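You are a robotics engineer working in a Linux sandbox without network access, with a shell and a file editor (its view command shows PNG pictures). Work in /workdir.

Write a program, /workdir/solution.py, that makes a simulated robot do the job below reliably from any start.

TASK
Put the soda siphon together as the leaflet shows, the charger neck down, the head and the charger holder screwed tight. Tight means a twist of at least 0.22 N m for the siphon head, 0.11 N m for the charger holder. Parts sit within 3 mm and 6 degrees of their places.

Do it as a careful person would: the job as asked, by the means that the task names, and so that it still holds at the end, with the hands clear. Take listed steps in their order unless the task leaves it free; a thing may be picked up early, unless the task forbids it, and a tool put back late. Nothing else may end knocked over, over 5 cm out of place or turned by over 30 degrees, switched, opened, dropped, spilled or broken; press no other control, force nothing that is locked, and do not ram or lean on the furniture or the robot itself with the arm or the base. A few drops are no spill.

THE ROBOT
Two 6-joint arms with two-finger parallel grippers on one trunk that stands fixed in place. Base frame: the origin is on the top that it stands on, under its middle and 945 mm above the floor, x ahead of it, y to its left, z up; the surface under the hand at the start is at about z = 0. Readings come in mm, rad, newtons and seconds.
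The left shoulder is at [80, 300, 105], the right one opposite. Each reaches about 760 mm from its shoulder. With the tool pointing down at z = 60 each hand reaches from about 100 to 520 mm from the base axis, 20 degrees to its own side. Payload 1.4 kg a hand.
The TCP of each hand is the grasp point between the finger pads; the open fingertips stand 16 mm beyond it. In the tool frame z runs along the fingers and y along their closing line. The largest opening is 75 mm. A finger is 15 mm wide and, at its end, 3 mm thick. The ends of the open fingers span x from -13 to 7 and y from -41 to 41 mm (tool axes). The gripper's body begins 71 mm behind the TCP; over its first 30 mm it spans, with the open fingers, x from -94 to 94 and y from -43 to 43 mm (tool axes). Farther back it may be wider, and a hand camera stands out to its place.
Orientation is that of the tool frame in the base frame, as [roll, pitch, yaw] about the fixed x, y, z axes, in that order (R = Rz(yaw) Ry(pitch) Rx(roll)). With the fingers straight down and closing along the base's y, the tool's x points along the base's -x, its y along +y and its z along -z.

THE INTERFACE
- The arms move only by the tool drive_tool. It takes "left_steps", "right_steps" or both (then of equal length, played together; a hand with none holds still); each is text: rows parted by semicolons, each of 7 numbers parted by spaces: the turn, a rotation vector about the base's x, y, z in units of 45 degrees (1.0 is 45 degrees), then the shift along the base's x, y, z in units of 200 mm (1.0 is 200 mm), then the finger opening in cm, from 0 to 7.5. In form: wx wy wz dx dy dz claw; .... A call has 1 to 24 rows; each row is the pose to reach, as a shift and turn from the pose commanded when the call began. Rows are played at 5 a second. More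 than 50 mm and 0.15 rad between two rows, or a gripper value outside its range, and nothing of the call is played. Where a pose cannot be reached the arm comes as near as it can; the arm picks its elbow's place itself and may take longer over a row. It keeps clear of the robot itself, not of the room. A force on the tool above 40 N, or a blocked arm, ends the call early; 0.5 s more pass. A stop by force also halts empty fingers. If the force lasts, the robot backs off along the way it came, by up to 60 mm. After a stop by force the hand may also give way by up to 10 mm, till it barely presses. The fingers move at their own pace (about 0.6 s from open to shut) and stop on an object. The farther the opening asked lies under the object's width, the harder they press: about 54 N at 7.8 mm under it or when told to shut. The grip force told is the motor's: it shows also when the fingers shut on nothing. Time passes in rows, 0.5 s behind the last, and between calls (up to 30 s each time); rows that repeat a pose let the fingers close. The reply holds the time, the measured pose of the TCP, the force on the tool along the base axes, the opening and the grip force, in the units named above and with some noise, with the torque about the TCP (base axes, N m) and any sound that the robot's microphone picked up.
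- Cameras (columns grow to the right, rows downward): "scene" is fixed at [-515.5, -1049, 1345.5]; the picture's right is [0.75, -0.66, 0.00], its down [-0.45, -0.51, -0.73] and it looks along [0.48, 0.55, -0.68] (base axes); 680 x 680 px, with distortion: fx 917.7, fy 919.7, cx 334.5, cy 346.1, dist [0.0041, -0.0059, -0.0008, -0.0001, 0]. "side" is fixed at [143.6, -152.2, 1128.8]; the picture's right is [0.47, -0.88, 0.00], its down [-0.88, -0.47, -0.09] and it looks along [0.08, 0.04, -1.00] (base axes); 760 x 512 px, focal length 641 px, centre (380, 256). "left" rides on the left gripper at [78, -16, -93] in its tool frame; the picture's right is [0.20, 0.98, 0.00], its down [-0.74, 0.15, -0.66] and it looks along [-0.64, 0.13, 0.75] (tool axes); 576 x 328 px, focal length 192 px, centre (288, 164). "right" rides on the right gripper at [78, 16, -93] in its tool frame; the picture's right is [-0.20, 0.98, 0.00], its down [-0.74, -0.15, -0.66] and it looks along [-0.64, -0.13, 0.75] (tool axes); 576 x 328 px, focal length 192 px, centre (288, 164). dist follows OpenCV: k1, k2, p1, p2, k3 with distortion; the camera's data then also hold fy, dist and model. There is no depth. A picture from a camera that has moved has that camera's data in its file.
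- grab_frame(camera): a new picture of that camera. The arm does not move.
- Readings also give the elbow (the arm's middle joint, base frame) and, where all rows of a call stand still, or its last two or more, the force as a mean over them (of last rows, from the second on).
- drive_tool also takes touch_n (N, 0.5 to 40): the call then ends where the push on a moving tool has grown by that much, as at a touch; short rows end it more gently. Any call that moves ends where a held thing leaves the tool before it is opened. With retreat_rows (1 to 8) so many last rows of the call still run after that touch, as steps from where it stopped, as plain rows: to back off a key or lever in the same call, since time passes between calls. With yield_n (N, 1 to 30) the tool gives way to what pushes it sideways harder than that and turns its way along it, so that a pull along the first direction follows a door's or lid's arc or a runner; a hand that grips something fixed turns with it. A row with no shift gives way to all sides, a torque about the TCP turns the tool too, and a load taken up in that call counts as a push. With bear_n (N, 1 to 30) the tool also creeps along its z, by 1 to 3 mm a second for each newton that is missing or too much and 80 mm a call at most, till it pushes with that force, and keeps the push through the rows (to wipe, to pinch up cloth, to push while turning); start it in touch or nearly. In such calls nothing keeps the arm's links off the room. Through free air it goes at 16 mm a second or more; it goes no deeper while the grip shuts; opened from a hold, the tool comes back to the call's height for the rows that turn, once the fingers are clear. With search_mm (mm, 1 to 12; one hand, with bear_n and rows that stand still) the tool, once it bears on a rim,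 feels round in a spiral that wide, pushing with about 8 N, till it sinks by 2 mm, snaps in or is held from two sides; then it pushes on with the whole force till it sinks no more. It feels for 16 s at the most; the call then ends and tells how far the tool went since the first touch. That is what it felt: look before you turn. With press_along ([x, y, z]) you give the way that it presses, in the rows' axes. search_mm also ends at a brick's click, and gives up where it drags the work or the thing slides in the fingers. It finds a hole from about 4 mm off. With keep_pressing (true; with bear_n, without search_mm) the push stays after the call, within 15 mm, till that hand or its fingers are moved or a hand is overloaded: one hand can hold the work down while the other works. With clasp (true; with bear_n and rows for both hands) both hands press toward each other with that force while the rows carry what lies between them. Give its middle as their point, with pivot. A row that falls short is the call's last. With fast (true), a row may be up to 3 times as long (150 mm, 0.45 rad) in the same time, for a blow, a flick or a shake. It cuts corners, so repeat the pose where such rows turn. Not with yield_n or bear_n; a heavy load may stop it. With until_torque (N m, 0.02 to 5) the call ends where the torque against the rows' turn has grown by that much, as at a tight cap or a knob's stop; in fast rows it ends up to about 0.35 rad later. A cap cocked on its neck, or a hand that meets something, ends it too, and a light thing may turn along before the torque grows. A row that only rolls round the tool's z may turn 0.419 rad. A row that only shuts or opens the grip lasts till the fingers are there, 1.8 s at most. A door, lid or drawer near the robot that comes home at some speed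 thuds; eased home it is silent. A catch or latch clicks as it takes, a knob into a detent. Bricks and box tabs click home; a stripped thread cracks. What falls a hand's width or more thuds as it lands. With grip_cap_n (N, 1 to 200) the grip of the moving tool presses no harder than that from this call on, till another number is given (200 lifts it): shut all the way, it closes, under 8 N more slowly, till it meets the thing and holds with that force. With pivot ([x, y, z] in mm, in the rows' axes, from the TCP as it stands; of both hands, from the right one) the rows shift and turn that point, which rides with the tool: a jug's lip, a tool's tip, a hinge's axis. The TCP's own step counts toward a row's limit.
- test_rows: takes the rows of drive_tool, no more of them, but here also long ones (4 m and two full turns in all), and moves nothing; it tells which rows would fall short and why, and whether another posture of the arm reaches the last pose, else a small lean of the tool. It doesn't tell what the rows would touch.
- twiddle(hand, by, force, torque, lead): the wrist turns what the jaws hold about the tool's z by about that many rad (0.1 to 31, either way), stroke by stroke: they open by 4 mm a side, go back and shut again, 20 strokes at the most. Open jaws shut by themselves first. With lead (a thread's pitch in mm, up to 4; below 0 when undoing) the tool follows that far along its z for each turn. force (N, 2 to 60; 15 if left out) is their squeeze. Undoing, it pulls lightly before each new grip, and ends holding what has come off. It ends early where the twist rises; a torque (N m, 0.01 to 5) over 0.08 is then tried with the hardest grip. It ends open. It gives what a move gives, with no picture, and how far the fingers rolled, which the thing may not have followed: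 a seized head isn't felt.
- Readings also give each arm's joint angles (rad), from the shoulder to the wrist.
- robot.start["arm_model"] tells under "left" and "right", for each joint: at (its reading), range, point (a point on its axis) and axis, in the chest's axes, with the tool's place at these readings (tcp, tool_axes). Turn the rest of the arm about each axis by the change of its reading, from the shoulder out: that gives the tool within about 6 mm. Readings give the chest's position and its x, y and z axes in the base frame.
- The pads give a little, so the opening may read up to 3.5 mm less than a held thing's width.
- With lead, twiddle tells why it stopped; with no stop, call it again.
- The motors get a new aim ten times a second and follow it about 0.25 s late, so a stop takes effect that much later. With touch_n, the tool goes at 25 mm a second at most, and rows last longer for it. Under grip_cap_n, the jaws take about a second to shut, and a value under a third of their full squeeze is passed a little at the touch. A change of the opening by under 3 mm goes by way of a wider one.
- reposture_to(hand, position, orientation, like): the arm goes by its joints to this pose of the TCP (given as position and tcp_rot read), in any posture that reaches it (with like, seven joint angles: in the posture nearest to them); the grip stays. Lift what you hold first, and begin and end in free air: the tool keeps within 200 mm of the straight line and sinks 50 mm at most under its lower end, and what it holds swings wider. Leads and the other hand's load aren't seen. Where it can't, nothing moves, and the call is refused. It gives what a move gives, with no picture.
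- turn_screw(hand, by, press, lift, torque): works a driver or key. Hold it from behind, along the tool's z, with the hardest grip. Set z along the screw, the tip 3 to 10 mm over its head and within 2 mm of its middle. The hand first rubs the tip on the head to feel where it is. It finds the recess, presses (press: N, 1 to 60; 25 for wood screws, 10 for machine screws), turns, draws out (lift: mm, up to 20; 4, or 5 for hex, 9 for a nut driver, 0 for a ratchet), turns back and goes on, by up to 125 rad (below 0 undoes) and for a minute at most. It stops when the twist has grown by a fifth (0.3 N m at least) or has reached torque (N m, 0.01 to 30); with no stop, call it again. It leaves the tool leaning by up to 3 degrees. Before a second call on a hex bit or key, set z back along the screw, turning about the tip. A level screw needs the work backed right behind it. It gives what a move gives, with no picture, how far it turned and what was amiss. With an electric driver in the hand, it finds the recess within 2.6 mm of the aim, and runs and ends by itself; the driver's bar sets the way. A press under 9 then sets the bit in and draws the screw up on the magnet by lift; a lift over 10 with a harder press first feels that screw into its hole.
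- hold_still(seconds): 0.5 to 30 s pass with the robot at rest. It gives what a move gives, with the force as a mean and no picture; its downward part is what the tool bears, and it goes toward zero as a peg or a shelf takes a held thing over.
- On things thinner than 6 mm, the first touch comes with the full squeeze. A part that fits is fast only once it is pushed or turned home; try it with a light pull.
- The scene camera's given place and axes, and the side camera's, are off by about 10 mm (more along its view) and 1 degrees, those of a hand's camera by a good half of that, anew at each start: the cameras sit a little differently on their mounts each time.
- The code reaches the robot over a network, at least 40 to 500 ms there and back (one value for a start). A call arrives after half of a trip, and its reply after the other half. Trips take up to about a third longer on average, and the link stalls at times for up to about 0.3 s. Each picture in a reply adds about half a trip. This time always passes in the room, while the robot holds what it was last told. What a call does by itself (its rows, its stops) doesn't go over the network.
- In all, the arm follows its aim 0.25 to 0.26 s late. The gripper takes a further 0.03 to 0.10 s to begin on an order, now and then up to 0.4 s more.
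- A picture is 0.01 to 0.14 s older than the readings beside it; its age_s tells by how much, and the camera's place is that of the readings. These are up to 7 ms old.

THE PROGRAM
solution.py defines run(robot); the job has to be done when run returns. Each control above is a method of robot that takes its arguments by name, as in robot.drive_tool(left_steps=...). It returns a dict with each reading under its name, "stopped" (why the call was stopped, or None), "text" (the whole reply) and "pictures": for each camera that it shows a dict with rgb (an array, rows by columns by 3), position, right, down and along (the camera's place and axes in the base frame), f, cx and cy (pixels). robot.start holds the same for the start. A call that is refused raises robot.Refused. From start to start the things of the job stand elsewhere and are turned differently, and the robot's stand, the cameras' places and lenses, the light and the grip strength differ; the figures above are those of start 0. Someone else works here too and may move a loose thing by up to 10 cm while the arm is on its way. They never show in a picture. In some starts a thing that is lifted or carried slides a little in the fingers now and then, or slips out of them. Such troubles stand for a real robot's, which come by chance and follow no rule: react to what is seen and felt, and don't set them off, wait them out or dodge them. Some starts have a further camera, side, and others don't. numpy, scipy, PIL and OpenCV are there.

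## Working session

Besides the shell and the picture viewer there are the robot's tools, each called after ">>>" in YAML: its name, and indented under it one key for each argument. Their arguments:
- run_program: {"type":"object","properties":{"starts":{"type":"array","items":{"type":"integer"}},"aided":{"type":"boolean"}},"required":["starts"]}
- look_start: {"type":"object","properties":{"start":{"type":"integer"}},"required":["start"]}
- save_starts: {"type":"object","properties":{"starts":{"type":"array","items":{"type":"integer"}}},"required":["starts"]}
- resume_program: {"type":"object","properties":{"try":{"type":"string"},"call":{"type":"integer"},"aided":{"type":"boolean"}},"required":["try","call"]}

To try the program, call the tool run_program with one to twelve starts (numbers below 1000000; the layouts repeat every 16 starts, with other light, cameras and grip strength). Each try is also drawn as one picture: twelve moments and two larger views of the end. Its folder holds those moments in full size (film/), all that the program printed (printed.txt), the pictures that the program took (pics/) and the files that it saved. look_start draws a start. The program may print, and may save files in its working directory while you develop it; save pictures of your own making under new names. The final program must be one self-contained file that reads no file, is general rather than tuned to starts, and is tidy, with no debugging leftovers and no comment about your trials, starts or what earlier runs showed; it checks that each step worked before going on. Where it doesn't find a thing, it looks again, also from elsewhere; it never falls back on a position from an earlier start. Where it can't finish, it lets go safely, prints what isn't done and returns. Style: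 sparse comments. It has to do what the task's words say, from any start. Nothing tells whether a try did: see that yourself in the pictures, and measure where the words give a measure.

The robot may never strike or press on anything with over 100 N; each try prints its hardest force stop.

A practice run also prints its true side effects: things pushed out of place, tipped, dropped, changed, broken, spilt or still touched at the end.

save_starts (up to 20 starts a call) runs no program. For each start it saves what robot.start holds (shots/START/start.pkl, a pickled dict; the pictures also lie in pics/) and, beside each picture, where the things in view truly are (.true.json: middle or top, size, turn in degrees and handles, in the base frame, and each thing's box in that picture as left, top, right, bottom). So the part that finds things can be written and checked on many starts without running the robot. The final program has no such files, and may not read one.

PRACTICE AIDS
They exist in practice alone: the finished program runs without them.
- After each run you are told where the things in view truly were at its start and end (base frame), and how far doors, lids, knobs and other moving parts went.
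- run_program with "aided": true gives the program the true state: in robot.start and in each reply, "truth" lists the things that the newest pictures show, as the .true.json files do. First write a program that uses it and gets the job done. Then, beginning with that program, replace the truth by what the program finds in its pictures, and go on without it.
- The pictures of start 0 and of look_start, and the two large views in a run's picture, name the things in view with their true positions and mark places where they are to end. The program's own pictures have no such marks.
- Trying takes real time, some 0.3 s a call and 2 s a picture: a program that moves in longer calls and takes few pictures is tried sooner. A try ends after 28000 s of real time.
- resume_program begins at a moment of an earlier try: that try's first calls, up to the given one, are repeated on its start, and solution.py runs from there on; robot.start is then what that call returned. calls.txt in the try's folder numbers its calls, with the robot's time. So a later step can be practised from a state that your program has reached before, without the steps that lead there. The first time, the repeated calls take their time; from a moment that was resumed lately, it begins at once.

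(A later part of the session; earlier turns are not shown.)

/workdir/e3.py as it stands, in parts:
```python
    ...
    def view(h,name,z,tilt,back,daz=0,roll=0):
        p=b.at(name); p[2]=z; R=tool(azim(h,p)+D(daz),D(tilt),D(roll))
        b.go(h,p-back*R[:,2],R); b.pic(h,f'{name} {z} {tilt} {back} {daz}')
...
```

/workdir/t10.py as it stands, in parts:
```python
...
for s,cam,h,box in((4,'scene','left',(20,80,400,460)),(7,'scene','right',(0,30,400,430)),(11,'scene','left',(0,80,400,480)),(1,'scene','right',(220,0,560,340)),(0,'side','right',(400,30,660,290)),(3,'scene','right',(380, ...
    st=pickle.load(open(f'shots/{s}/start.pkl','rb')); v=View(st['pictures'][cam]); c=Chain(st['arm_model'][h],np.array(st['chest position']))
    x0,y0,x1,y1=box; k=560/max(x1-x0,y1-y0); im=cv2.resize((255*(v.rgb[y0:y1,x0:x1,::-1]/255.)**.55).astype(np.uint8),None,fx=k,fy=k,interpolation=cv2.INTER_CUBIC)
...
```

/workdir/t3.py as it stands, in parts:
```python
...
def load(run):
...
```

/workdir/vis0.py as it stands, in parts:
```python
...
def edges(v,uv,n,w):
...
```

View /workdir/v/a.png

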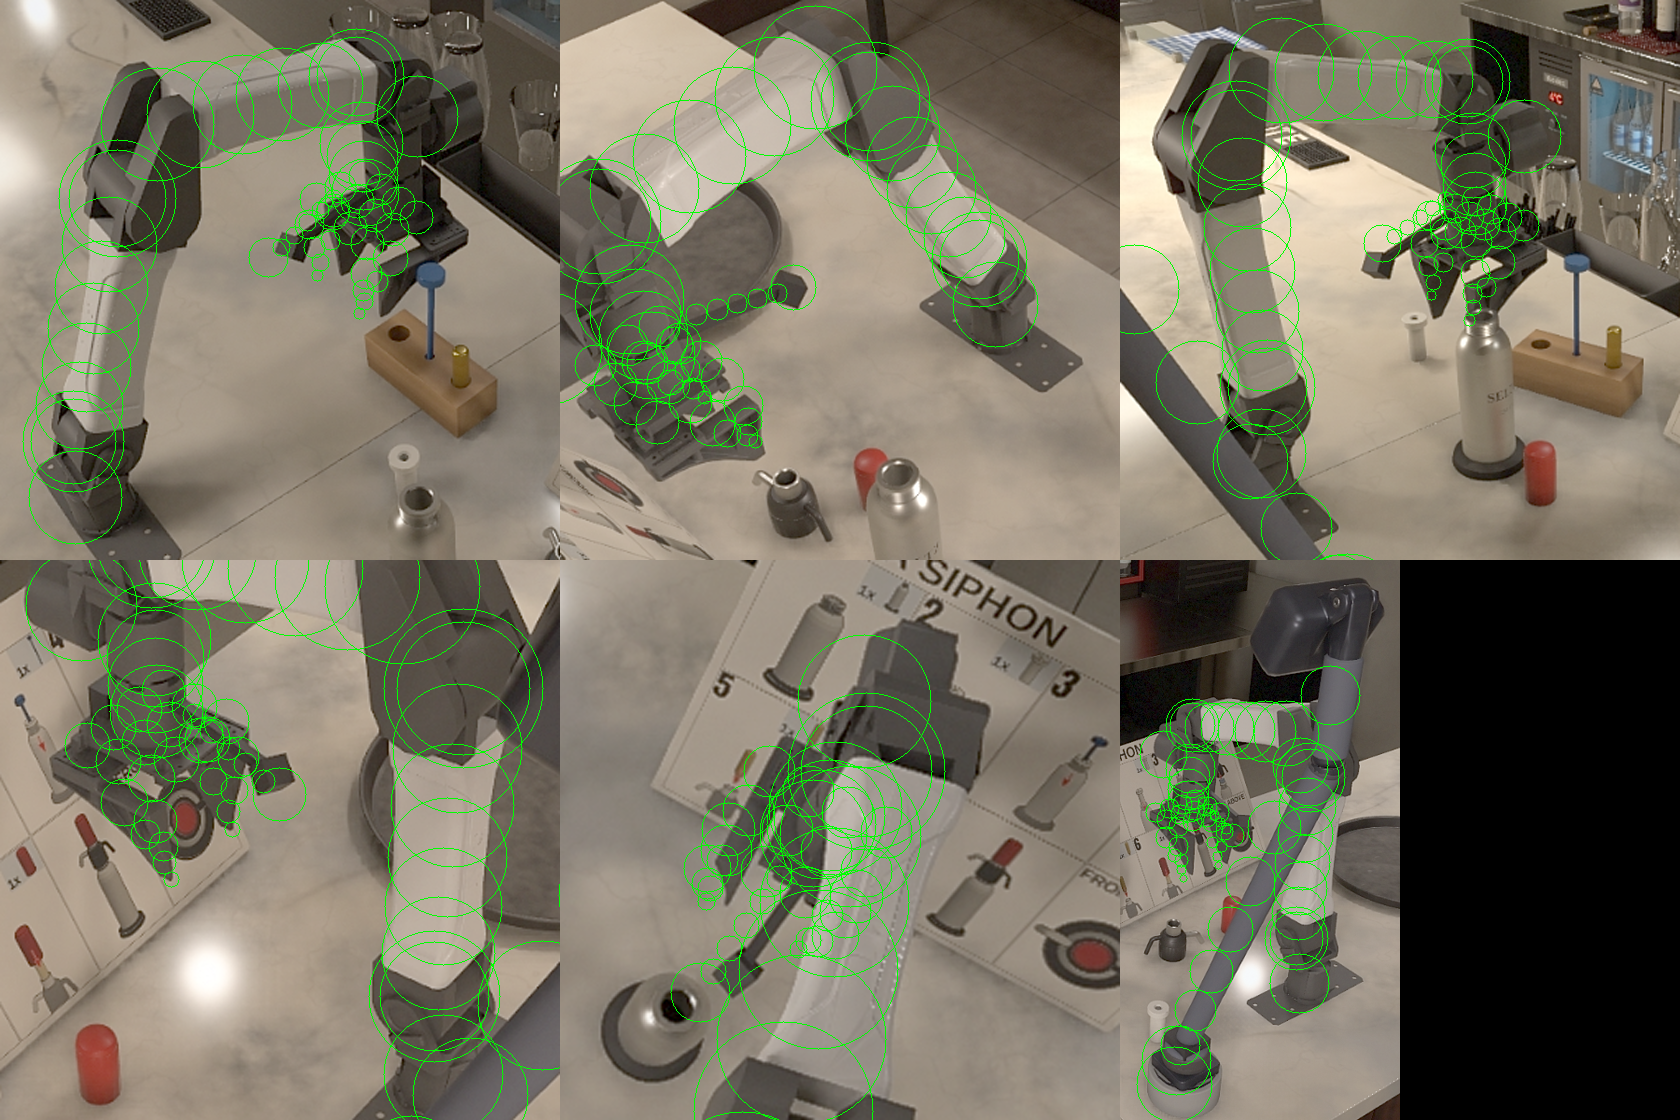

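```bash
mkdir -p /workdir/src; cd /workdir/src; cat > a_geom.py <<'E'
"""Assemble a soda siphon with two arms: sleeve, riser tube, head, charger, holder.

Lengths are in mm, angles in rad. A round part's pose is the middle of its lower end and its axis.
"""
from dataclasses import dataclass

import cv2
import numpy as np
from scipy.spatial.transform import Rotation

UP = np.array([0.0, 0.0, 1.0])
DEG = np.pi / 180


class Trouble(Exception):
    """A step did not work out."""


def norm(v):
    return np.linalg.norm(v, axis=-1)


def unit(v):
    v = np.asarray(v, float)
    return v / (norm(v)[..., None] + 1e-12)


def dot(a, b):
    return (a * b).sum(-1)


def across(v, axis):
    return v - dot(v, axis)[..., None] * axis


def skew(v):
    return np.cross(np.eye(3), v)


def turn(rotvec):
    return Rotation.from_rotvec(rotvec).as_matrix()


def rotvec(R):
    return Rotation.from_matrix(R).as_rotvec()


def swing(a, b):
    """The shortest turn that takes direction a to b, as a rotation vector."""
    c = np.cross(a, b)
    return unit(c) * np.arctan2(norm(c), a @ b)


def level(azimuth):
    return np.stack([np.cos(azimuth), np.sin(azimuth), 0 * azimuth], -1)


def bearing(v):
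    return np.arctan2(v[..., 1], v[..., 0])


def slanted(ahead, tilt, axis=UP):
    """Tool axes that point down `axis`, raised by `tilt` toward `ahead`, the jaws across both."""
    c, s = np.cos(tilt)[..., None], np.sin(tilt)[..., None]
    x, z = -ahead * c - axis * s, ahead * s - axis * c
    return np.stack([x, np.cross(z, x), z], -1)


def grid(*axes):
    return np.stack(np.meshgrid(*axes, indexing='ij'), -1).reshape(-1, len(axes))


def span(limit, step):
    n = int(limit / step + 0.5)
    return np.arange(-n, n + 1) * float(step)


# ---------------------------------------------------------------- the arm's build

ARM_BASE = np.array([60.0, 300.0, 0.0])
SHOULDER_OUT, SHOULDER_UP, UPPER_ARM, FOREARM, FOREARM_RISE = 20.0, 105.1, 264.0, 245.0, 60.0
WRIST, HAND, CRANK = 74.0, 166.3, 44.0
JOINT_LOW = np.array([-2.583, -1.536, 0.035, -1.536, 0.035, -2.059])
JOINT_HIGH = np.array([3.019, 2.059, 3.054, 1.536, 3.107, 2.059])
FULL_OPEN = 75.0


def links(q, side):
    """Joint centres, tool place and tool axes for joint angles q (..., 6); the right arm mirrors the left."""
    out = level(-q[..., 0])
    normal = np.cross(UP, out)

    def pitched(a):
        return out * np.sin(a)[..., None] + UP * np.cos(a)[..., None]

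    fore, wrist = q[..., 1] + q[..., 2], q[..., 1] + q[..., 2] + q[..., 3]
    shoulder = ARM_BASE + SHOULDER_OUT * out + SHOULDER_UP * UP
    elbow = shoulder + UPPER_ARM * pitched(q[..., 1])
    crook = elbow + FOREARM_RISE * pitched(fore - np.pi / 2)
    pitch = crook + FOREARM * pitched(fore)
    u, v = pitched(wrist), pitched(wrist - np.pi / 2)
    yaw = pitch + WRIST * u
    s5, c5, s6, c6 = (f(q[..., i])[..., None] for i in (4, 5) for f in (np.sin, np.cos))
    z, y = u * s5 - normal * c5, normal * s5 + u * c5
    x, y = -v * c6 - y * s6, y * c6 - v * s6
    mirror = np.array([1, side, 1])
    joints = np.stack([shoulder, elbow, crook + 45 * pitched(fore), pitch, yaw + 60 * v, yaw], -2) * mirror
    return joints, (yaw + HAND * z + CRANK * x) * mirror, np.stack([x, y * side, z], -1) * mirror[:, None]


def forward(q, side):
    return links(q, side)[1:]


def inverse(p, R, side):
    """Joint angles for tool poses, and how far they stay inside the arm's range (below 0: out of reach)."""
    mirror = np.array([1, side, 1])
    x, z = R[..., 0] * mirror, R[..., 2] * mirror
    yaw = p * mirror - HAND * z - CRANK * x - ARM_BASE
    x, z = np.broadcast_to(x, yaw.shape), np.broadcast_to(z, yaw.shape)
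    q1 = -bearing(yaw)
    out = level(-q1)
    normal = np.cross(UP, out)
    q5 = np.arccos(np.clip(-dot(z, normal), -1, 1))
    wrist = np.arctan2(dot(z, out), z[..., 2]) % (2 * np.pi)
    r = dot(yaw, out) - SHOULDER_OUT - WRIST * np.sin(wrist)
    h = yaw[..., 2] - SHOULDER_UP - WRIST * np.cos(wrist)
    reach, fore = np.hypot(r, h), np.hypot(FOREARM, FOREARM_RISE)
    bend = np.arccos(np.clip((reach ** 2 - UPPER_ARM ** 2 - fore ** 2) / (2 * UPPER_ARM * fore), -1, 1))
    q2 = np.arctan2(r, h) - np.arctan2(fore * np.sin(bend), UPPER_ARM + fore * np.cos(bend))
    q3 = bend + np.arctan2(FOREARM_RISE, FOREARM)
    v = -out * np.cos(wrist)[..., None] + UP * np.sin(wrist)[..., None]
    q6 = np.arctan2(-dot(x, np.cross(v, z)), -dot(x, v))
    q = np.stack([q1, q2, q3, wrist - q2 - q3, q5, q6], -1)
    room = np.minimum(q - JOINT_LOW, JOINT_HIGH - q).min(-1)
    return q, np.minimum(room, np.minimum(bend - 0.3, np.sin(q5) - 0.25))


def jacobian(q, side):
    """Shift and turn of the tool for each joint (6 by 6)."""
    p, R = forward(q + np.vstack([np.zeros(6), 1e-5 * np.eye(6)]), side)
    return np.hstack([p[1:] - p[0], rotvec(R[1:] @ R[0].T)]).T / 1e-5


def beads(a, b, n):
    return np.linspace(np.array(a, float), np.array(b, float), n)


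def hand_balls(opening, side):
    """Balls (x, y, z, radius) that cover gripper, camera and, last, the fingers, in tool axes."""
    body = [(x, y, -85, 19) for x in (-76, -44, -10) for y in (-46, -16, 16, 46)]
    body += [(-44, 0, z, 36) for z in (-112, -140)]
    body += list(beads((5, -8 * side, -125, 9), (64, -15 * side, -106, 9), 5)) + [(84, -17 * side, -100, 19)]
    finger = [(-35, 14, -57, 17), (-5, 15, -55, 17), (-24, 6, -30, 11), (-2, 8, -30, 12),
              (-10, 3, -10, 8), (2, 4, -10, 8), (-4, 2, 4, 6), (3, 2, 11, 5)]
    return np.array(body + [(x, s * (y + opening / 2), z, r) for x, y, z, r in finger for s in (1, -1)])


UPPER_BALLS, LINK_BALLS, FINGER_BALLS = 6, 14, 16


def arm_balls(q, side, opening, load=None):
    """Middles (..., n, 3) and radii of balls that cover the arm and what it carries."""
    joints, p, R = links(q, side)
    t = np.linspace(0, 1, UPPER_BALLS)[:, None]
    upper = joints[..., :1, :] * (1 - t) + joints[..., 1:2, :] * t
    fore = joints[..., 2:3, :] * (1 - t) + joints[..., 3:4, :] * t
    hand = hand_balls(opening, side)
    if load is not None:
        hand = np.vstack([hand, load])
    middles = p[..., None, :] + hand[:, :3] @ np.swapaxes(R, -1, -2)
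    radii = np.r_[50, 44, 42, 42, 50, 56, 52, 42, 38, 38, 40, 48, 42, 44, hand[:, 3]]
    return np.concatenate([upper, fore, joints[..., 4:, :], middles], -2), radii


def drum_gap(X, p, axis, radius, low, high):
    """Distance of points from a cylinder."""
    z = dot(X - p, axis)
    r = norm(X - p - z[..., None] * axis) - radius
    h = np.maximum(low - z, z - high)
    return np.hypot(np.maximum(r, 0), np.maximum(h, 0)) + np.minimum(np.maximum(r, h), 0)


def box_gap(X, middle, R, half):
    d = np.abs((X - middle) @ R) - half
    return norm(np.maximum(d, 0)) + np.minimum(d.max(-1), 0)


E
cat > b_vision.py <<'E'
# ---------------------------------------------------------------- round parts in pictures

class Shape:
    """A solid of revolution: (radius, height) from the bottom up, the heights of its creases, its top holes."""

    def __init__(self, profile, creases=(), holes=()):
        self.profile = np.array(profile, float)
        self.creases, self.holes = tuple(creases), tuple(holes)
        self.radius, self.height = self.profile.max(0)

    def radius_at(self, z):
        heights = np.maximum.accumulate(self.profile[:, 1]) + 1e-6 * np.arange(len(self.profile))
        return np.interp(z, heights, self.profile[:, 0], left=-99, right=-99)

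    def topped(self, part, z):
        """This shape with another one set into or onto it, its lower end at height z."""
        upper = part.profile + [0, z]
        if part.profile[0, 0] > self.radius_at(z + 1):
            joint = [self.profile[self.profile[:, 1] < z], [(self.radius_at(z - 0.01), z)], upper]
        else:
            joint = [self.profile, [(part.radius_at(self.height - z - 1), self.height)],
                     upper[upper[:, 1] > self.height - 0.01]]
        profile = np.vstack(joint)
        profile = profile[np.r_[True, norm(np.diff(profile, axis=0)) > 0.05]]
        return Shape(profile, self.creases + tuple(c + z for c in part.creases), part.holes)

    def outline(self, out, up, step):
        """Visible edge points and their tangents for an eye `out` along x from the axis and `up` above the bottom."""
        P = np.vstack([[0, self.profile[0, 1]], self.profile, [0, self.height]])
        d = np.diff(P, axis=0)
        length = norm(d)
        nr, nz = d[:, 1] / length, -d[:, 0] / length
        cos = (P[:-1, 0] - nz * (up - P[:-1, 1]) / np.maximum(nr, 1e-9)) / out
        points, tangents = [np.zeros((0, 3))], [np.zeros((0, 3))]
        for k in np.flatnonzero((nr > 1e-3) & (np.abs(cos) < 1)):
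            n = max(1, round(length[k] / step))
            rz = P[k] + ((np.arange(n) + 0.5) / n)[:, None] * d[k]
            for sign in (1, -1):
                lift = np.array([[cos[k], sign * np.sqrt(1 - cos[k] ** 2), 0], UP])
                points.append(rz @ lift)
                tangents.append(np.tile(d[k] @ lift / length[k], (n, 1)))
        rings = [(*P[k], k) for k in range(1, len(P) - 1)]
        if up > self.height + 0.15 * out:
            rings += [(r, self.height, 0) for r in self.holes]
        for r, z, k in rings:
            n = max(8, int(2 * np.pi * r / step))
            a = (np.arange(n) + 0.5) * 2 * np.pi / n
            if k:
                below, above = (nr[j] * (out * np.cos(a) - r) + nz[j] * (up - z) > 0 for j in (k - 1, k))
                convex = d[k - 1, 0] * d[k, 1] > d[k - 1, 1] * d[k, 0]
                crease = any(abs(z - c) < 0.01 for c in self.creases)
                a = a[((below ^ above) & convex) | (below & above & crease)]
            points.append(r * level(a) + z * UP)
            tangents.append(level(a + np.pi / 2))
        X, T = np.vstack(points), np.vstack(tangents)
        ray = X[:, None] + unit([out, 0, up] - X)[:, None] * np.geomspace(1.5, 2.5 * self.radius + 20, 14)[:, None]
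        seen = (np.hypot(ray[..., 0], ray[..., 1]) > self.radius_at(ray[..., 2]) - 0.3).all(1)
        return X[seen], T[seen]


BOTTLE = Shape([(42, 0), (41.8, 5), (40, 9.5), (29.1, 9.7), (29, 138.4), (28.2, 145.3), (26.9, 149.9), (23.7, 156.3),
                (20.7, 160.4), (17.4, 164.7), (17.3, 178), (16.2, 180)], [9.7], [12.3])
SLEEVE = Shape([(11, 0), (11, 50.7), (15.8, 50.7), (15.7, 59)], [50.7, 59], [4.8])
RISER = Shape([(3.4, 0), (3.4, 160.8), (14.2, 160.8), (14.2, 170)])
HEAD = Shape([(22.5, 0), (22.9, 27), (22, 36), (21.1, 41.6), (18.8, 45.5), (16.5, 48.6), (12.4, 48.6), (12.5, 64)],
             [48.6], [9.2])
CHARGER = Shape([(4, 0), (4, 8), (8.8, 16), (8.8, 60), (8.1, 62.9), (6.1, 64.5)])
HOLDER = Shape([(16.2, 0), (16.3, 55), (15.6, 58.4), (14.4, 61.3), (9.8, 63.8), (4, 65)])

FINGER = np.array([(7.7, 0, 15.7), (-6.8, 0, 11.9), (-48.1, 0, -45), (7.4, 1.95, 17.35), (7.7, 7.3, -12.95),
                   (7.8, 22, -48), (8, 29, -60), (8, 0, -72), (8, 29, -72), (-60, 0, -70)])
FINGER_EDGES = [(0, 1, 3), (1, 2, 14), (3, 4, 7), (4, 5, 10)]
HOUSING = grid((-80, 12), (-60, 60), (-66, -110))


def finger_corners(opening):
    return [(FINGER + [0, opening / 2, 0]) * [1, s, 1] for s in (1, -1)]


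class View:
    """One picture with its camera: `eye` is its place, the rows of R are right, down and along."""

    def __init__(self, picture):
        self.eye = np.array(picture['position'], float)
        self.R = turn(rotvec(np.array([picture[k] for k in ('right', 'down', 'along')], float)))
        self.focal = np.array([picture['f'], picture.get('fy', picture['f'])])
        self.centre = np.array([picture['cx'], picture['cy']]) - 0.5
        self.log = np.log(np.asarray(picture['rgb'], np.float32) + 12)
        self.sharp = cv2.GaussianBlur(self.log, (0, 0), 0.7)
        soft = cv2.GaussianBlur(self.log, (0, 0), 1.1)
        gx, gy = (cv2.Sobel(soft, -1, i, 1 - i) / 8 for i in (1, 0))
        self.slopes = np.dstack([dot(gx, gx), dot(gx, gy), dot(gy, gy)])
        self.free = np.ones(self.log.shape[:2], np.float32)
        self.blockers = np.zeros((0, 4))

    def pixels(self, X):
        local = (X - self.eye) @ self.R.T
        return local[..., :2] / np.maximum(local[..., 2:], 1) * self.focal + self.centre

    def normals(self, X, T):
        d = unit(self.pixels(X + 0.01 * T) - self.pixels(X))
        return np.stack([-d[..., 1], d[..., 0]], -1)

    def cover(self, X):
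        hull = cv2.convexHull(np.round(self.pixels(X)).astype(np.int32))
        cv2.fillConvexPoly(self.free, hull, 0)
        cv2.polylines(self.free, [hull], True, 0, 4)

    @staticmethod
    def read(image, uv):
        flat = uv.reshape(len(uv), -1, 2).astype(np.float32)
        parts = [cv2.remap(image, flat[i:i + 30000], None, cv2.INTER_LINEAR) for i in range(0, len(flat), 30000)]
        return np.concatenate(parts).reshape(uv.shape[:-1] + image.shape[2:])

    def open_at(self, uv):
        inside = ((uv > 2) & (uv < np.array(self.free.shape[::-1]) - 3)).all(-1)
        return inside & (self.read(self.free, uv) > 0.99)

    def unblocked(self, X):
        ray, to = unit(X - self.eye), self.blockers[:, :3] - self.eye
        t = ray @ to.T
        hit = (dot(to, to) - t ** 2 < self.blockers[:, 3] ** 2) & (t > 0) & (t < norm(X - self.eye)[:, None])
        return ~hit.any(1)

    def edginess(self, uv, n):
        """Near 1 where the picture has a clear edge with normal n, about 0 in clutter."""
        xx, xy, yy = np.moveaxis(self.read(self.slopes, uv), -1, 0)
        a = np.abs(xx * n[..., 0] ** 2 + 2 * xy * n[..., 0] * n[..., 1] + yy * n[..., 1] ** 2)
        a, b = np.sqrt(a), np.sqrt(np.abs(xx + yy - a))
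        return (a - b) / (a + b + 0.03)

    def nearest_edges(self, uv, n, reach):
        """Offset along n to the likeliest edge within `reach` pixels, and its weight."""
        offsets = span(reach + 1, 0.5)
        line = uv[:, None] + offsets[:, None] * n[:, None]
        strip = sum(self.read(self.sharp, line + k * n[:, None, ::-1] * [1, -1]) for k in (-1, 0, 1)) / 3
        g = norm(strip[:, 2:] - strip[:, :-2])
        before, mid, after, offsets = g[:, :-2], g[:, 1:-1], g[:, 2:], offsets[2:-2]
        merit = ((mid >= before) & (mid > after)) * mid / (mid + 0.06) * np.exp(-(offsets / reach) ** 2)
        i = merit.argmax(1)
        a, b, c, merit = (v[np.arange(len(i)), i] for v in (before, mid, after, merit))
        fine = 0.25 * np.clip((a - c) / np.minimum(a - 2 * b + c, -1e-9), -1, 1)
        return offsets[i] + fine, (merit > 0) * b ** 2 / (b ** 2 + 0.04 ** 2)

    def edge_points(self, shape, p, axis, heights=(-1, 999), spacing=2.5):
        up = (self.eye - p) @ axis
        out = self.eye - p - up * axis
        R = np.array([unit(out), np.cross(axis, unit(out)), axis])
        middle = p + axis * np.clip(heights, 0, shape.height).mean()
        X, T = shape.outline(max(norm(out), 1), up, spacing * norm(middle - self.eye) / self.focal[0])
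        keep = (X[:, 2] > heights[0]) & (X[:, 2] < heights[1])
        return X[keep] @ R + p, T[keep] @ R

    def visible(self, X, T):
        keep = ((X - self.eye) @ self.R[2] > 20) & self.unblocked(X)
        if len(X):
            keep &= self.open_at(self.pixels(X))
        return X[keep], T[keep]


@dataclass
class Sight:
    """A rigid model matched to a picture: turned by R about `pivot`, then shifted."""
    pivot: np.ndarray
    shift: np.ndarray
    R: np.ndarray
    info: np.ndarray
    quality: float
    count: int
    p: np.ndarray = None
    axis: np.ndarray = None

    def moved(self, X):
        return (X - self.pivot) @ self.R.T + self.pivot + self.shift

    def at(self, z):
        return self.p + z * self.axis


def refine(view, model, sight, prior, reaches=(4, 3, 2, 2, 1.5, 1.5)):
    """Pull a model onto the picture's edges. `model(sight)` gives its edge points and tangents."""
    for reach in reaches:
        X, T = view.visible(*model(sight))
        if len(X) < 10:
            sight.quality = 0
            break
        n, local = view.normals(X, T), (X - view.eye) @ view.R.T
        offset, weight = view.nearest_edges(view.pixels(X), n, reach)
        g = n * view.focal / local[:, 2:]
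        g = np.c_[g, -dot(g, local[:, :2]) / local[:, 2]] @ view.R
        A = np.c_[g, np.cross(X - sight.pivot - sight.shift, g)]
        state, step = np.r_[sight.shift, rotvec(sight.R)], np.zeros(6)
        for _ in range(5):
            miss = offset - A @ step
            w = weight / (1 + (miss / (0.25 * reach + 0.1)) ** 2) ** 2 * min(3, 300 / len(X))
            sight.info = A.T @ (A * w[:, None])
            step = np.linalg.solve(sight.info + prior, A.T @ (w * offset) - prior @ state)
        sight.shift, sight.R = sight.shift + step[:3], turn(step[3:]) @ sight.R
        sight.quality, sight.count = float(np.mean(weight * np.exp(-(miss / 0.7) ** 2))), len(X)
    return sight


def match(view, model, pivot, doubt, lean_doubt, tries=3):
    """Search round a model's expected pose, which is uncertain by `doubt` mm and `lean_doubt` rad."""
    def fresh(shift=np.zeros(3), R=np.eye(3)):
        return Sight(pivot, shift, R, np.zeros((6, 6)), 0.0, 0)

    X, T = model(fresh())
    keep = view.unblocked(X)
    X, T = X[keep], T[keep]
    ray, depth = unit(pivot - view.eye), (pivot - view.eye) @ view.R[2]
    if len(X) < 10 or depth < 30:
        return fresh()
    X, T = X[::len(X) // 120 + 1], T[::len(X) // 120 + 1]
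    n, pixel = view.normals(X, T), depth / view.focal[0]
    size = max(np.ptp(view.pixels(X), axis=0).max() / 2, 5)
    slides = grid(*[span(2.5 * doubt / pixel, 1.5)] * 2)
    found = []
    for deeper in span(2 * doubt, 2.0 / size * depth)[:, None] * ray:
        for roll in span(2 * lean_doubt, 3.0 / size):
            R = turn(roll * ray)
            uv = view.pixels((X - pivot) @ R.T + pivot + deeper) + slides[:, None]
            free = view.open_at(uv)
            score = (view.edginess(uv, n) * free).sum(1) / (free.sum(1) + 0.1 * len(X) + 5)
            shifts = deeper + slides @ view.R[:2] * (depth + deeper @ view.R[2]) / view.focal[0]
            score -= 0.01 * (dot(shifts, shifts) / doubt ** 2 + (roll / lean_doubt) ** 2)
            found += [(score[i], shifts[i], R) for i in np.argsort(-score)[:8]]
    prior = np.diag([doubt ** -2.0] * 3 + [lean_doubt ** -2.0] * 3)
    starts, sights = [], []
    for _, shift, R in sorted(found, key=lambda f: -f[0]):
        if len(starts) < tries and all(norm(across(shift - s, ray)) > 2.5 * pixel or norm(shift - s) > 3 / size * depth
                                       for s in starts):
            starts.append(shift)
            sights.append(refine(view, model, fresh(shift, R), prior))
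    return max(sights, key=lambda s: s.quality * s.count / (s.count + 15) - 0.005 * dot(s.shift, s.shift) / doubt ** 2)


def find_round(view, shape, p, axis, doubt, lean_doubt, heights=(-1, 999)):
    def model(sight):
        return view.edge_points(shape, sight.moved(p), sight.R @ axis, heights)

    X, _ = view.visible(*view.edge_points(shape, p, axis, heights))
    pivot = p + axis * (np.mean((X - p) @ axis) if len(X) else shape.height / 2)
    sight = match(view, model, pivot, doubt, lean_doubt)
    sight.p, sight.axis = sight.moved(p), sight.R @ axis
    return sight


def finger_outline(opening):
    X, T = [], []
    for corners in finger_corners(opening):
        for a, b, n in FINGER_EDGES:
            X.append(corners[a] + np.linspace(0.12, 0.88, n)[:, None] * (corners[b] - corners[a]))
            T.append(np.tile(unit(corners[b] - corners[a]), (n, 1)))
    return np.vstack(X), np.vstack(T)


def find_fingers(view):
    """Match the open fingers in a view whose camera is given in tool axes."""
    X, T = finger_outline(FULL_OPEN)
    shifts = grid(span(11, 1), span(11, 1), span(22, 2)) @ view.R
    score = view.edginess(view.pixels(X + shifts[:, None]), view.normals(X, T)).mean(1)
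    sight = Sight(view.eye, shifts[score.argmax()], np.eye(3), np.zeros((6, 6)), 0.0, 0)
    prior = np.diag([8.0 ** -2] * 3 + [(0.5 * DEG) ** -2] * 3)
    return refine(view, lambda s: (s.moved(X), T @ s.R.T), sight, prior)


E
cd /workdir; cat > t11.py <<'E'
import pickle,time
exec(open('src/a_geom.py').read()+open('src/b_vision.py').read())
np.set_printoptions(precision=2,suppress=True,linewidth=160)
J=[0,1,3,4,5,6]
L=pickle.load(open('runs/005_start9/log.pkl','rb')); e=[]
for t,r in L:
    if 'left_position' in r:
        for h,s in(('left',1),('right',-1)):
            q=np.array(r[h+'_joint angles'])[J]; p,R=forward(q,s); Rr=Rotation.from_euler('xyz',r[h+'_tcp_rot']).as_matrix()
            e.append(np.r_[p-r[h+'_position'],rotvec(R@Rr.T)/DEG,(inverse(p,R,s)[0]-q).max()])
print(np.abs(e).max(0),np.std(e,0),np.mean(e,0))
V,MX=pickle.load(open('fing.pkl','rb'))
for s in range(0,16,2):
    st=pickle.load(open(f'shots/{s}/start.pkl','rb'))
    for h in('left','right'):
        v=View(st['pictures'][h]); Rr=Rotation.from_euler('xyz',st[h+'_tcp_rot']).as_matrix()
        v.eye=Rr.T@(v.eye-st[h+'_position']); v.R=v.R@Rr; t0=time.time(); f=find_fingers(v)
        print(s,h,round(f.quality,2),-f.shift,MX.get((s,h),np.zeros(3))[:3],round(time.time()-t0,2))
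E
OMP_NUM_THREADS=1 python3 t11.py
```

```text
[0.54 0.44 0.57 0.11 0.15 0.17 0.  ] [0.25 0.19 0.21 0.05 0.07 0.06 0.  ] [ 0.   -0.01  0.16 -0.01 -0.    0.01  0.  ]
0 left 0.88 [ 3.62  3.59 -4.04] [ 3.01  2.3  -3.72] 0.3
0 right 0.8 [-1.22 -1.35 -5.7 ] [-0.93 -0.98 -5.46] 0.19
2 left 0.83 [ 5.85  2.38 -7.57] [ 5.91  1.76 -7.62] 0.18
2 right 0.78 [ 7.26  3.78 -7.14] [ 7.01  5.39 -7.63] 0.21
4 left 0.91 [ 8.24  2.52 -3.3 ] [0. 0. 0.] 0.19
4 right 0.79 [-8.52  0.73  4.72] [0. 0. 0.] 0.19
6 left 0.88 [-0.39  4.92  1.54] [-1.09  3.24  1.66] 0.19
6 right 0.82 [-5.16 -0.23 -0.48] [-4.6  -0.3  -0.63] 0.18
8 left 0.9 [-1.83  3.02  5.13] [-2.4   2.2   5.13] 0.19
8 right 0.69 [0.6  0.06 3.62] [-0.4   0.47  3.36] 0.14
10 left 0.72 [ 3.36 -1.52 -0.1 ] [ 2.81 -2.41 -0.15] 0.18
10 right 0.79 [ 4.61 -5.09 -0.7 ] [ 3.39 -4.61 -0.95] 0.18
12 left 0.86 [ 1.89 -0.39 -1.39] [ 1.34 -1.96 -1.28] 0.18
12 right 0.71 [ 0.82 -1.45  7.41] [ 0.68 -0.2   7.56] 0.18
14 left 0.83 [-6.83  1.78 -0.72] [-8.1   0.02 -0.18] 0.19
14 right 0.8 [-8.35 -3.21  8.06] [-8.24 -3.58  8.14] 0.18
```

```bash
cd /workdir && ls -la && ls src runs && cat src/a_geom.py
```

```text
total 576
drwxr-xr-x  8 agent agent   4096 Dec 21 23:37 .
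drwxr-xr-x 22 root  root    4096 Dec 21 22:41 ..
-rw-r--r--  1 agent agent 452679 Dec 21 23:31 ba.pkl
-rw-r--r--  1 agent agent    853 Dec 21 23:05 e1.py
-rw-r--r--  1 agent agent   1611 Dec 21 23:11 e2.py
-rw-r--r--  1 agent agent   1098 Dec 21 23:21 e3.py
-rw-r--r--  1 agent agent   3213 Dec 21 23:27 fing.pkl
-rw-r--r--  1 agent agent   1616 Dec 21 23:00 kin.py
-rw-r--r--  1 agent agent   1926 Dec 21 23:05 lib0.py
drwxr-xr-x  2 agent agent   4096 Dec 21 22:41 pics
drwxr-xr-x  9 agent agent   4096 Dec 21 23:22 runs
-rw-r--r--  1 agent agent   1146 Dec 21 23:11 sheet.py
drwxr-xr-x 18 agent agent   4096 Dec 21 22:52 shots
-rw-r--r--  1 agent agent    641 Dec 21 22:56 show.py
-rw-r--r--  1 agent agent   4640 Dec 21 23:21 solution.py
drwxr-xr-x  2 agent agent   4096 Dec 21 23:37 src
drwxr-xr-x  3 agent agent   4096 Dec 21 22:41 start0
-rw-r--r--  1 agent agent    893 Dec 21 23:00 t1.py
-rw-r--r--  1 agent agent   1791 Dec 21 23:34 t10.py
-rw-r--r--  1 agent agent   1012 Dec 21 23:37 t11.py
-rw-r--r--  1 agent agent   1063 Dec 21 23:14 t2.py
-rw-r--r--  1 agent agent   2382 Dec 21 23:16 t3.py
-rw-r--r--  1 agent agent   1749 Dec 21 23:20 t4.py
-rw-r--r--  1 agent agent    393 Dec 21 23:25 t5.py
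-rw-r--r--  1 agent agent   1679 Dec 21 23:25 t6.py
-rw-r--r--  1 agent agent   4130 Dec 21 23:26 t7.py
-rw-r--r--  1 agent agent   4817 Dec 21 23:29 t8.py
-rw-r--r--  1 agent agent   1665 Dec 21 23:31 t9.py
drwxr-xr-x  2 agent agent   4096 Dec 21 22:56 v
-rw-r--r--  1 agent agent   5782 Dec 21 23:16 vis0.py
runs:
002_start9
003_start9
004_start9
005_start15
005_start25
005_start4
005_start9

src:
a_geom.py
b_vision.py
"""Assemble a soda siphon with two arms: sleeve, riser tube, head, charger, holder.

Lengths are in mm, angles in rad. A round part's pose is the middle of its lower end and its axis.
"""
from dataclasses import dataclass

import cv2
import numpy as np
from scipy.spatial.transform import Rotation

UP = np.array([0.0, 0.0, 1.0])
DEG = np.pi / 180


class Trouble(Exception):
    """A step did not work out."""


def norm(v):
    return np.linalg.norm(v, axis=-1)


def unit(v):
    v = np.asarray(v, float)
    return v / (norm(v)[..., None] + 1e-12)


def dot(a, b):
    return (a * b).sum(-1)


def across(v, axis):
    return v - dot(v, axis)[..., None] * axis


def skew(v):
    return np.cross(np.eye(3), v)


def turn(rotvec):
    return Rotation.from_rotvec(rotvec).as_matrix()


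def rotvec(R):
    return Rotation.from_matrix(R).as_rotvec()


def swing(a, b):
    """The shortest turn that takes direction a to b, as a rotation vector."""
    c = np.cross(a, b)
    return unit(c) * np.arctan2(norm(c), a @ b)


def level(azimuth):
    return np.stack([np.cos(azimuth), np.sin(azimuth), 0 * azimuth], -1)


def bearing(v):
    return np.arctan2(v[..., 1], v[..., 0])


def slanted(ahead, tilt, axis=UP):
    """Tool axes that point down `axis`, raised by `tilt` toward `ahead`, the jaws across both."""
    c, s = np.cos(tilt)[..., None], np.sin(tilt)[..., None]
    x, z = -ahead * c - axis * s, ahead * s - axis * c
    return np.stack([x, np.cross(z, x), z], -1)


def grid(*axes):
    return np.stack(np.meshgrid(*axes, indexing='ij'), -1).reshape(-1, len(axes))


def span(limit, step):
    n = int(limit / step + 0.5)
    return np.arange(-n, n + 1) * float(step)


# ---------------------------------------------------------------- the arm's build

ARM_BASE = np.array([60.0, 300.0, 0.0])
SHOULDER_OUT, SHOULDER_UP, UPPER_ARM, FOREARM, FOREARM_RISE = 20.0, 105.1, 264.0, 245.0, 60.0
WRIST, HAND, CRANK = 74.0, 166.3, 44.0
JOINT_LOW = np.array([-2.583, -1.536, 0.035, -1.536, 0.035, -2.059])
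JOINT_HIGH = np.array([3.019, 2.059, 3.054, 1.536, 3.107, 2.059])
FULL_OPEN = 75.0


def links(q, side):
    """Joint centres, tool place and tool axes for joint angles q (..., 6); the right arm mirrors the left."""
    out = level(-q[..., 0])
    normal = np.cross(UP, out)

    def pitched(a):
        return out * np.sin(a)[..., None] + UP * np.cos(a)[..., None]

    fore, wrist = q[..., 1] + q[..., 2], q[..., 1] + q[..., 2] + q[..., 3]
    shoulder = ARM_BASE + SHOULDER_OUT * out + SHOULDER_UP * UP
    elbow = shoulder + UPPER_ARM * pitched(q[..., 1])
    crook = elbow + FOREARM_RISE * pitched(fore - np.pi / 2)
    pitch = crook + FOREARM * pitched(fore)
    u, v = pitched(wrist), pitched(wrist - np.pi / 2)
    yaw = pitch + WRIST * u
    s5, c5, s6, c6 = (f(q[..., i])[..., None] for i in (4, 5) for f in (np.sin, np.cos))
    z, y = u * s5 - normal * c5, normal * s5 + u * c5
    x, y = -v * c6 - y * s6, y * c6 - v * s6
    mirror = np.array([1, side, 1])
    joints = np.stack([shoulder, elbow, crook + 45 * pitched(fore), pitch, yaw + 60 * v, yaw], -2) * mirror
    return joints, (yaw + HAND * z + CRANK * x) * mirror, np.stack([x, y * side, z], -1) * mirror[:, None]


def forward(q, side):
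    return links(q, side)[1:]


def inverse(p, R, side):
    """Joint angles for tool poses, and how far they stay inside the arm's range (below 0: out of reach)."""
    mirror = np.array([1, side, 1])
    x, z = R[..., 0] * mirror, R[..., 2] * mirror
    yaw = p * mirror - HAND * z - CRANK * x - ARM_BASE
    x, z = np.broadcast_to(x, yaw.shape), np.broadcast_to(z, yaw.shape)
    q1 = -bearing(yaw)
    out = level(-q1)
    normal = np.cross(UP, out)
    q5 = np.arccos(np.clip(-dot(z, normal), -1, 1))
    wrist = np.arctan2(dot(z, out), z[..., 2]) % (2 * np.pi)
    r = dot(yaw, out) - SHOULDER_OUT - WRIST * np.sin(wrist)
    h = yaw[..., 2] - SHOULDER_UP - WRIST * np.cos(wrist)
    reach, fore = np.hypot(r, h), np.hypot(FOREARM, FOREARM_RISE)
    bend = np.arccos(np.clip((reach ** 2 - UPPER_ARM ** 2 - fore ** 2) / (2 * UPPER_ARM * fore), -1, 1))
    q2 = np.arctan2(r, h) - np.arctan2(fore * np.sin(bend), UPPER_ARM + fore * np.cos(bend))
    q3 = bend + np.arctan2(FOREARM_RISE, FOREARM)
    v = -out * np.cos(wrist)[..., None] + UP * np.sin(wrist)[..., None]
    q6 = np.arctan2(-dot(x, np.cross(v, z)), -dot(x, v))
    q = np.stack([q1, q2, q3, wrist - q2 - q3, q5, q6], -1)
    room = np.minimum(q - JOINT_LOW, JOINT_HIGH - q).min(-1)
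    return q, np.minimum(room, np.minimum(bend - 0.3, np.sin(q5) - 0.25))


def jacobian(q, side):
    """Shift and turn of the tool for each joint (6 by 6)."""
    p, R = forward(q + np.vstack([np.zeros(6), 1e-5 * np.eye(6)]), side)
    return np.hstack([p[1:] - p[0], rotvec(R[1:] @ R[0].T)]).T / 1e-5


def beads(a, b, n):
    return np.linspace(np.array(a, float), np.array(b, float), n)


def hand_balls(opening, side):
    """Balls (x, y, z, radius) that cover gripper, camera and, last, the fingers, in tool axes."""
    body = [(x, y, -85, 19) for x in (-76, -44, -10) for y in (-46, -16, 16, 46)]
    body += [(-44, 0, z, 36) for z in (-112, -140)]
    body += list(beads((5, -8 * side, -125, 9), (64, -15 * side, -106, 9), 5)) + [(84, -17 * side, -100, 19)]
    finger = [(-35, 14, -57, 17), (-5, 15, -55, 17), (-24, 6, -30, 11), (-2, 8, -30, 12),
              (-10, 3, -10, 8), (2, 4, -10, 8), (-4, 2, 4, 6), (3, 2, 11, 5)]
    return np.array(body + [(x, s * (y + opening / 2), z, r) for x, y, z, r in finger for s in (1, -1)])


UPPER_BALLS, LINK_BALLS, FINGER_BALLS = 6, 14, 16


def arm_balls(q, side, opening, load=None):
    """Middles (..., n, 3) and radii of balls that cover the arm and what it carries."""
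    joints, p, R = links(q, side)
    t = np.linspace(0, 1, UPPER_BALLS)[:, None]
    upper = joints[..., :1, :] * (1 - t) + joints[..., 1:2, :] * t
    fore = joints[..., 2:3, :] * (1 - t) + joints[..., 3:4, :] * t
    hand = hand_balls(opening, side)
    if load is not None:
        hand = np.vstack([hand, load])
    middles = p[..., None, :] + hand[:, :3] @ np.swapaxes(R, -1, -2)
    radii = np.r_[50, 44, 42, 42, 50, 56, 52, 42, 38, 38, 40, 48, 42, 44, hand[:, 3]]
    return np.concatenate([upper, fore, joints[..., 4:, :], middles], -2), radii


def drum_gap(X, p, axis, radius, low, high):
    """Distance of points from a cylinder."""
    z = dot(X - p, axis)
    r = norm(X - p - z[..., None] * axis) - radius
    h = np.maximum(low - z, z - high)
    return np.hypot(np.maximum(r, 0), np.maximum(h, 0)) + np.minimum(np.maximum(r, h), 0)


def box_gap(X, middle, R, half):
    d = np.abs((X - middle) @ R) - half
    return norm(np.maximum(d, 0)) + np.minimum(d.max(-1), 0)
```

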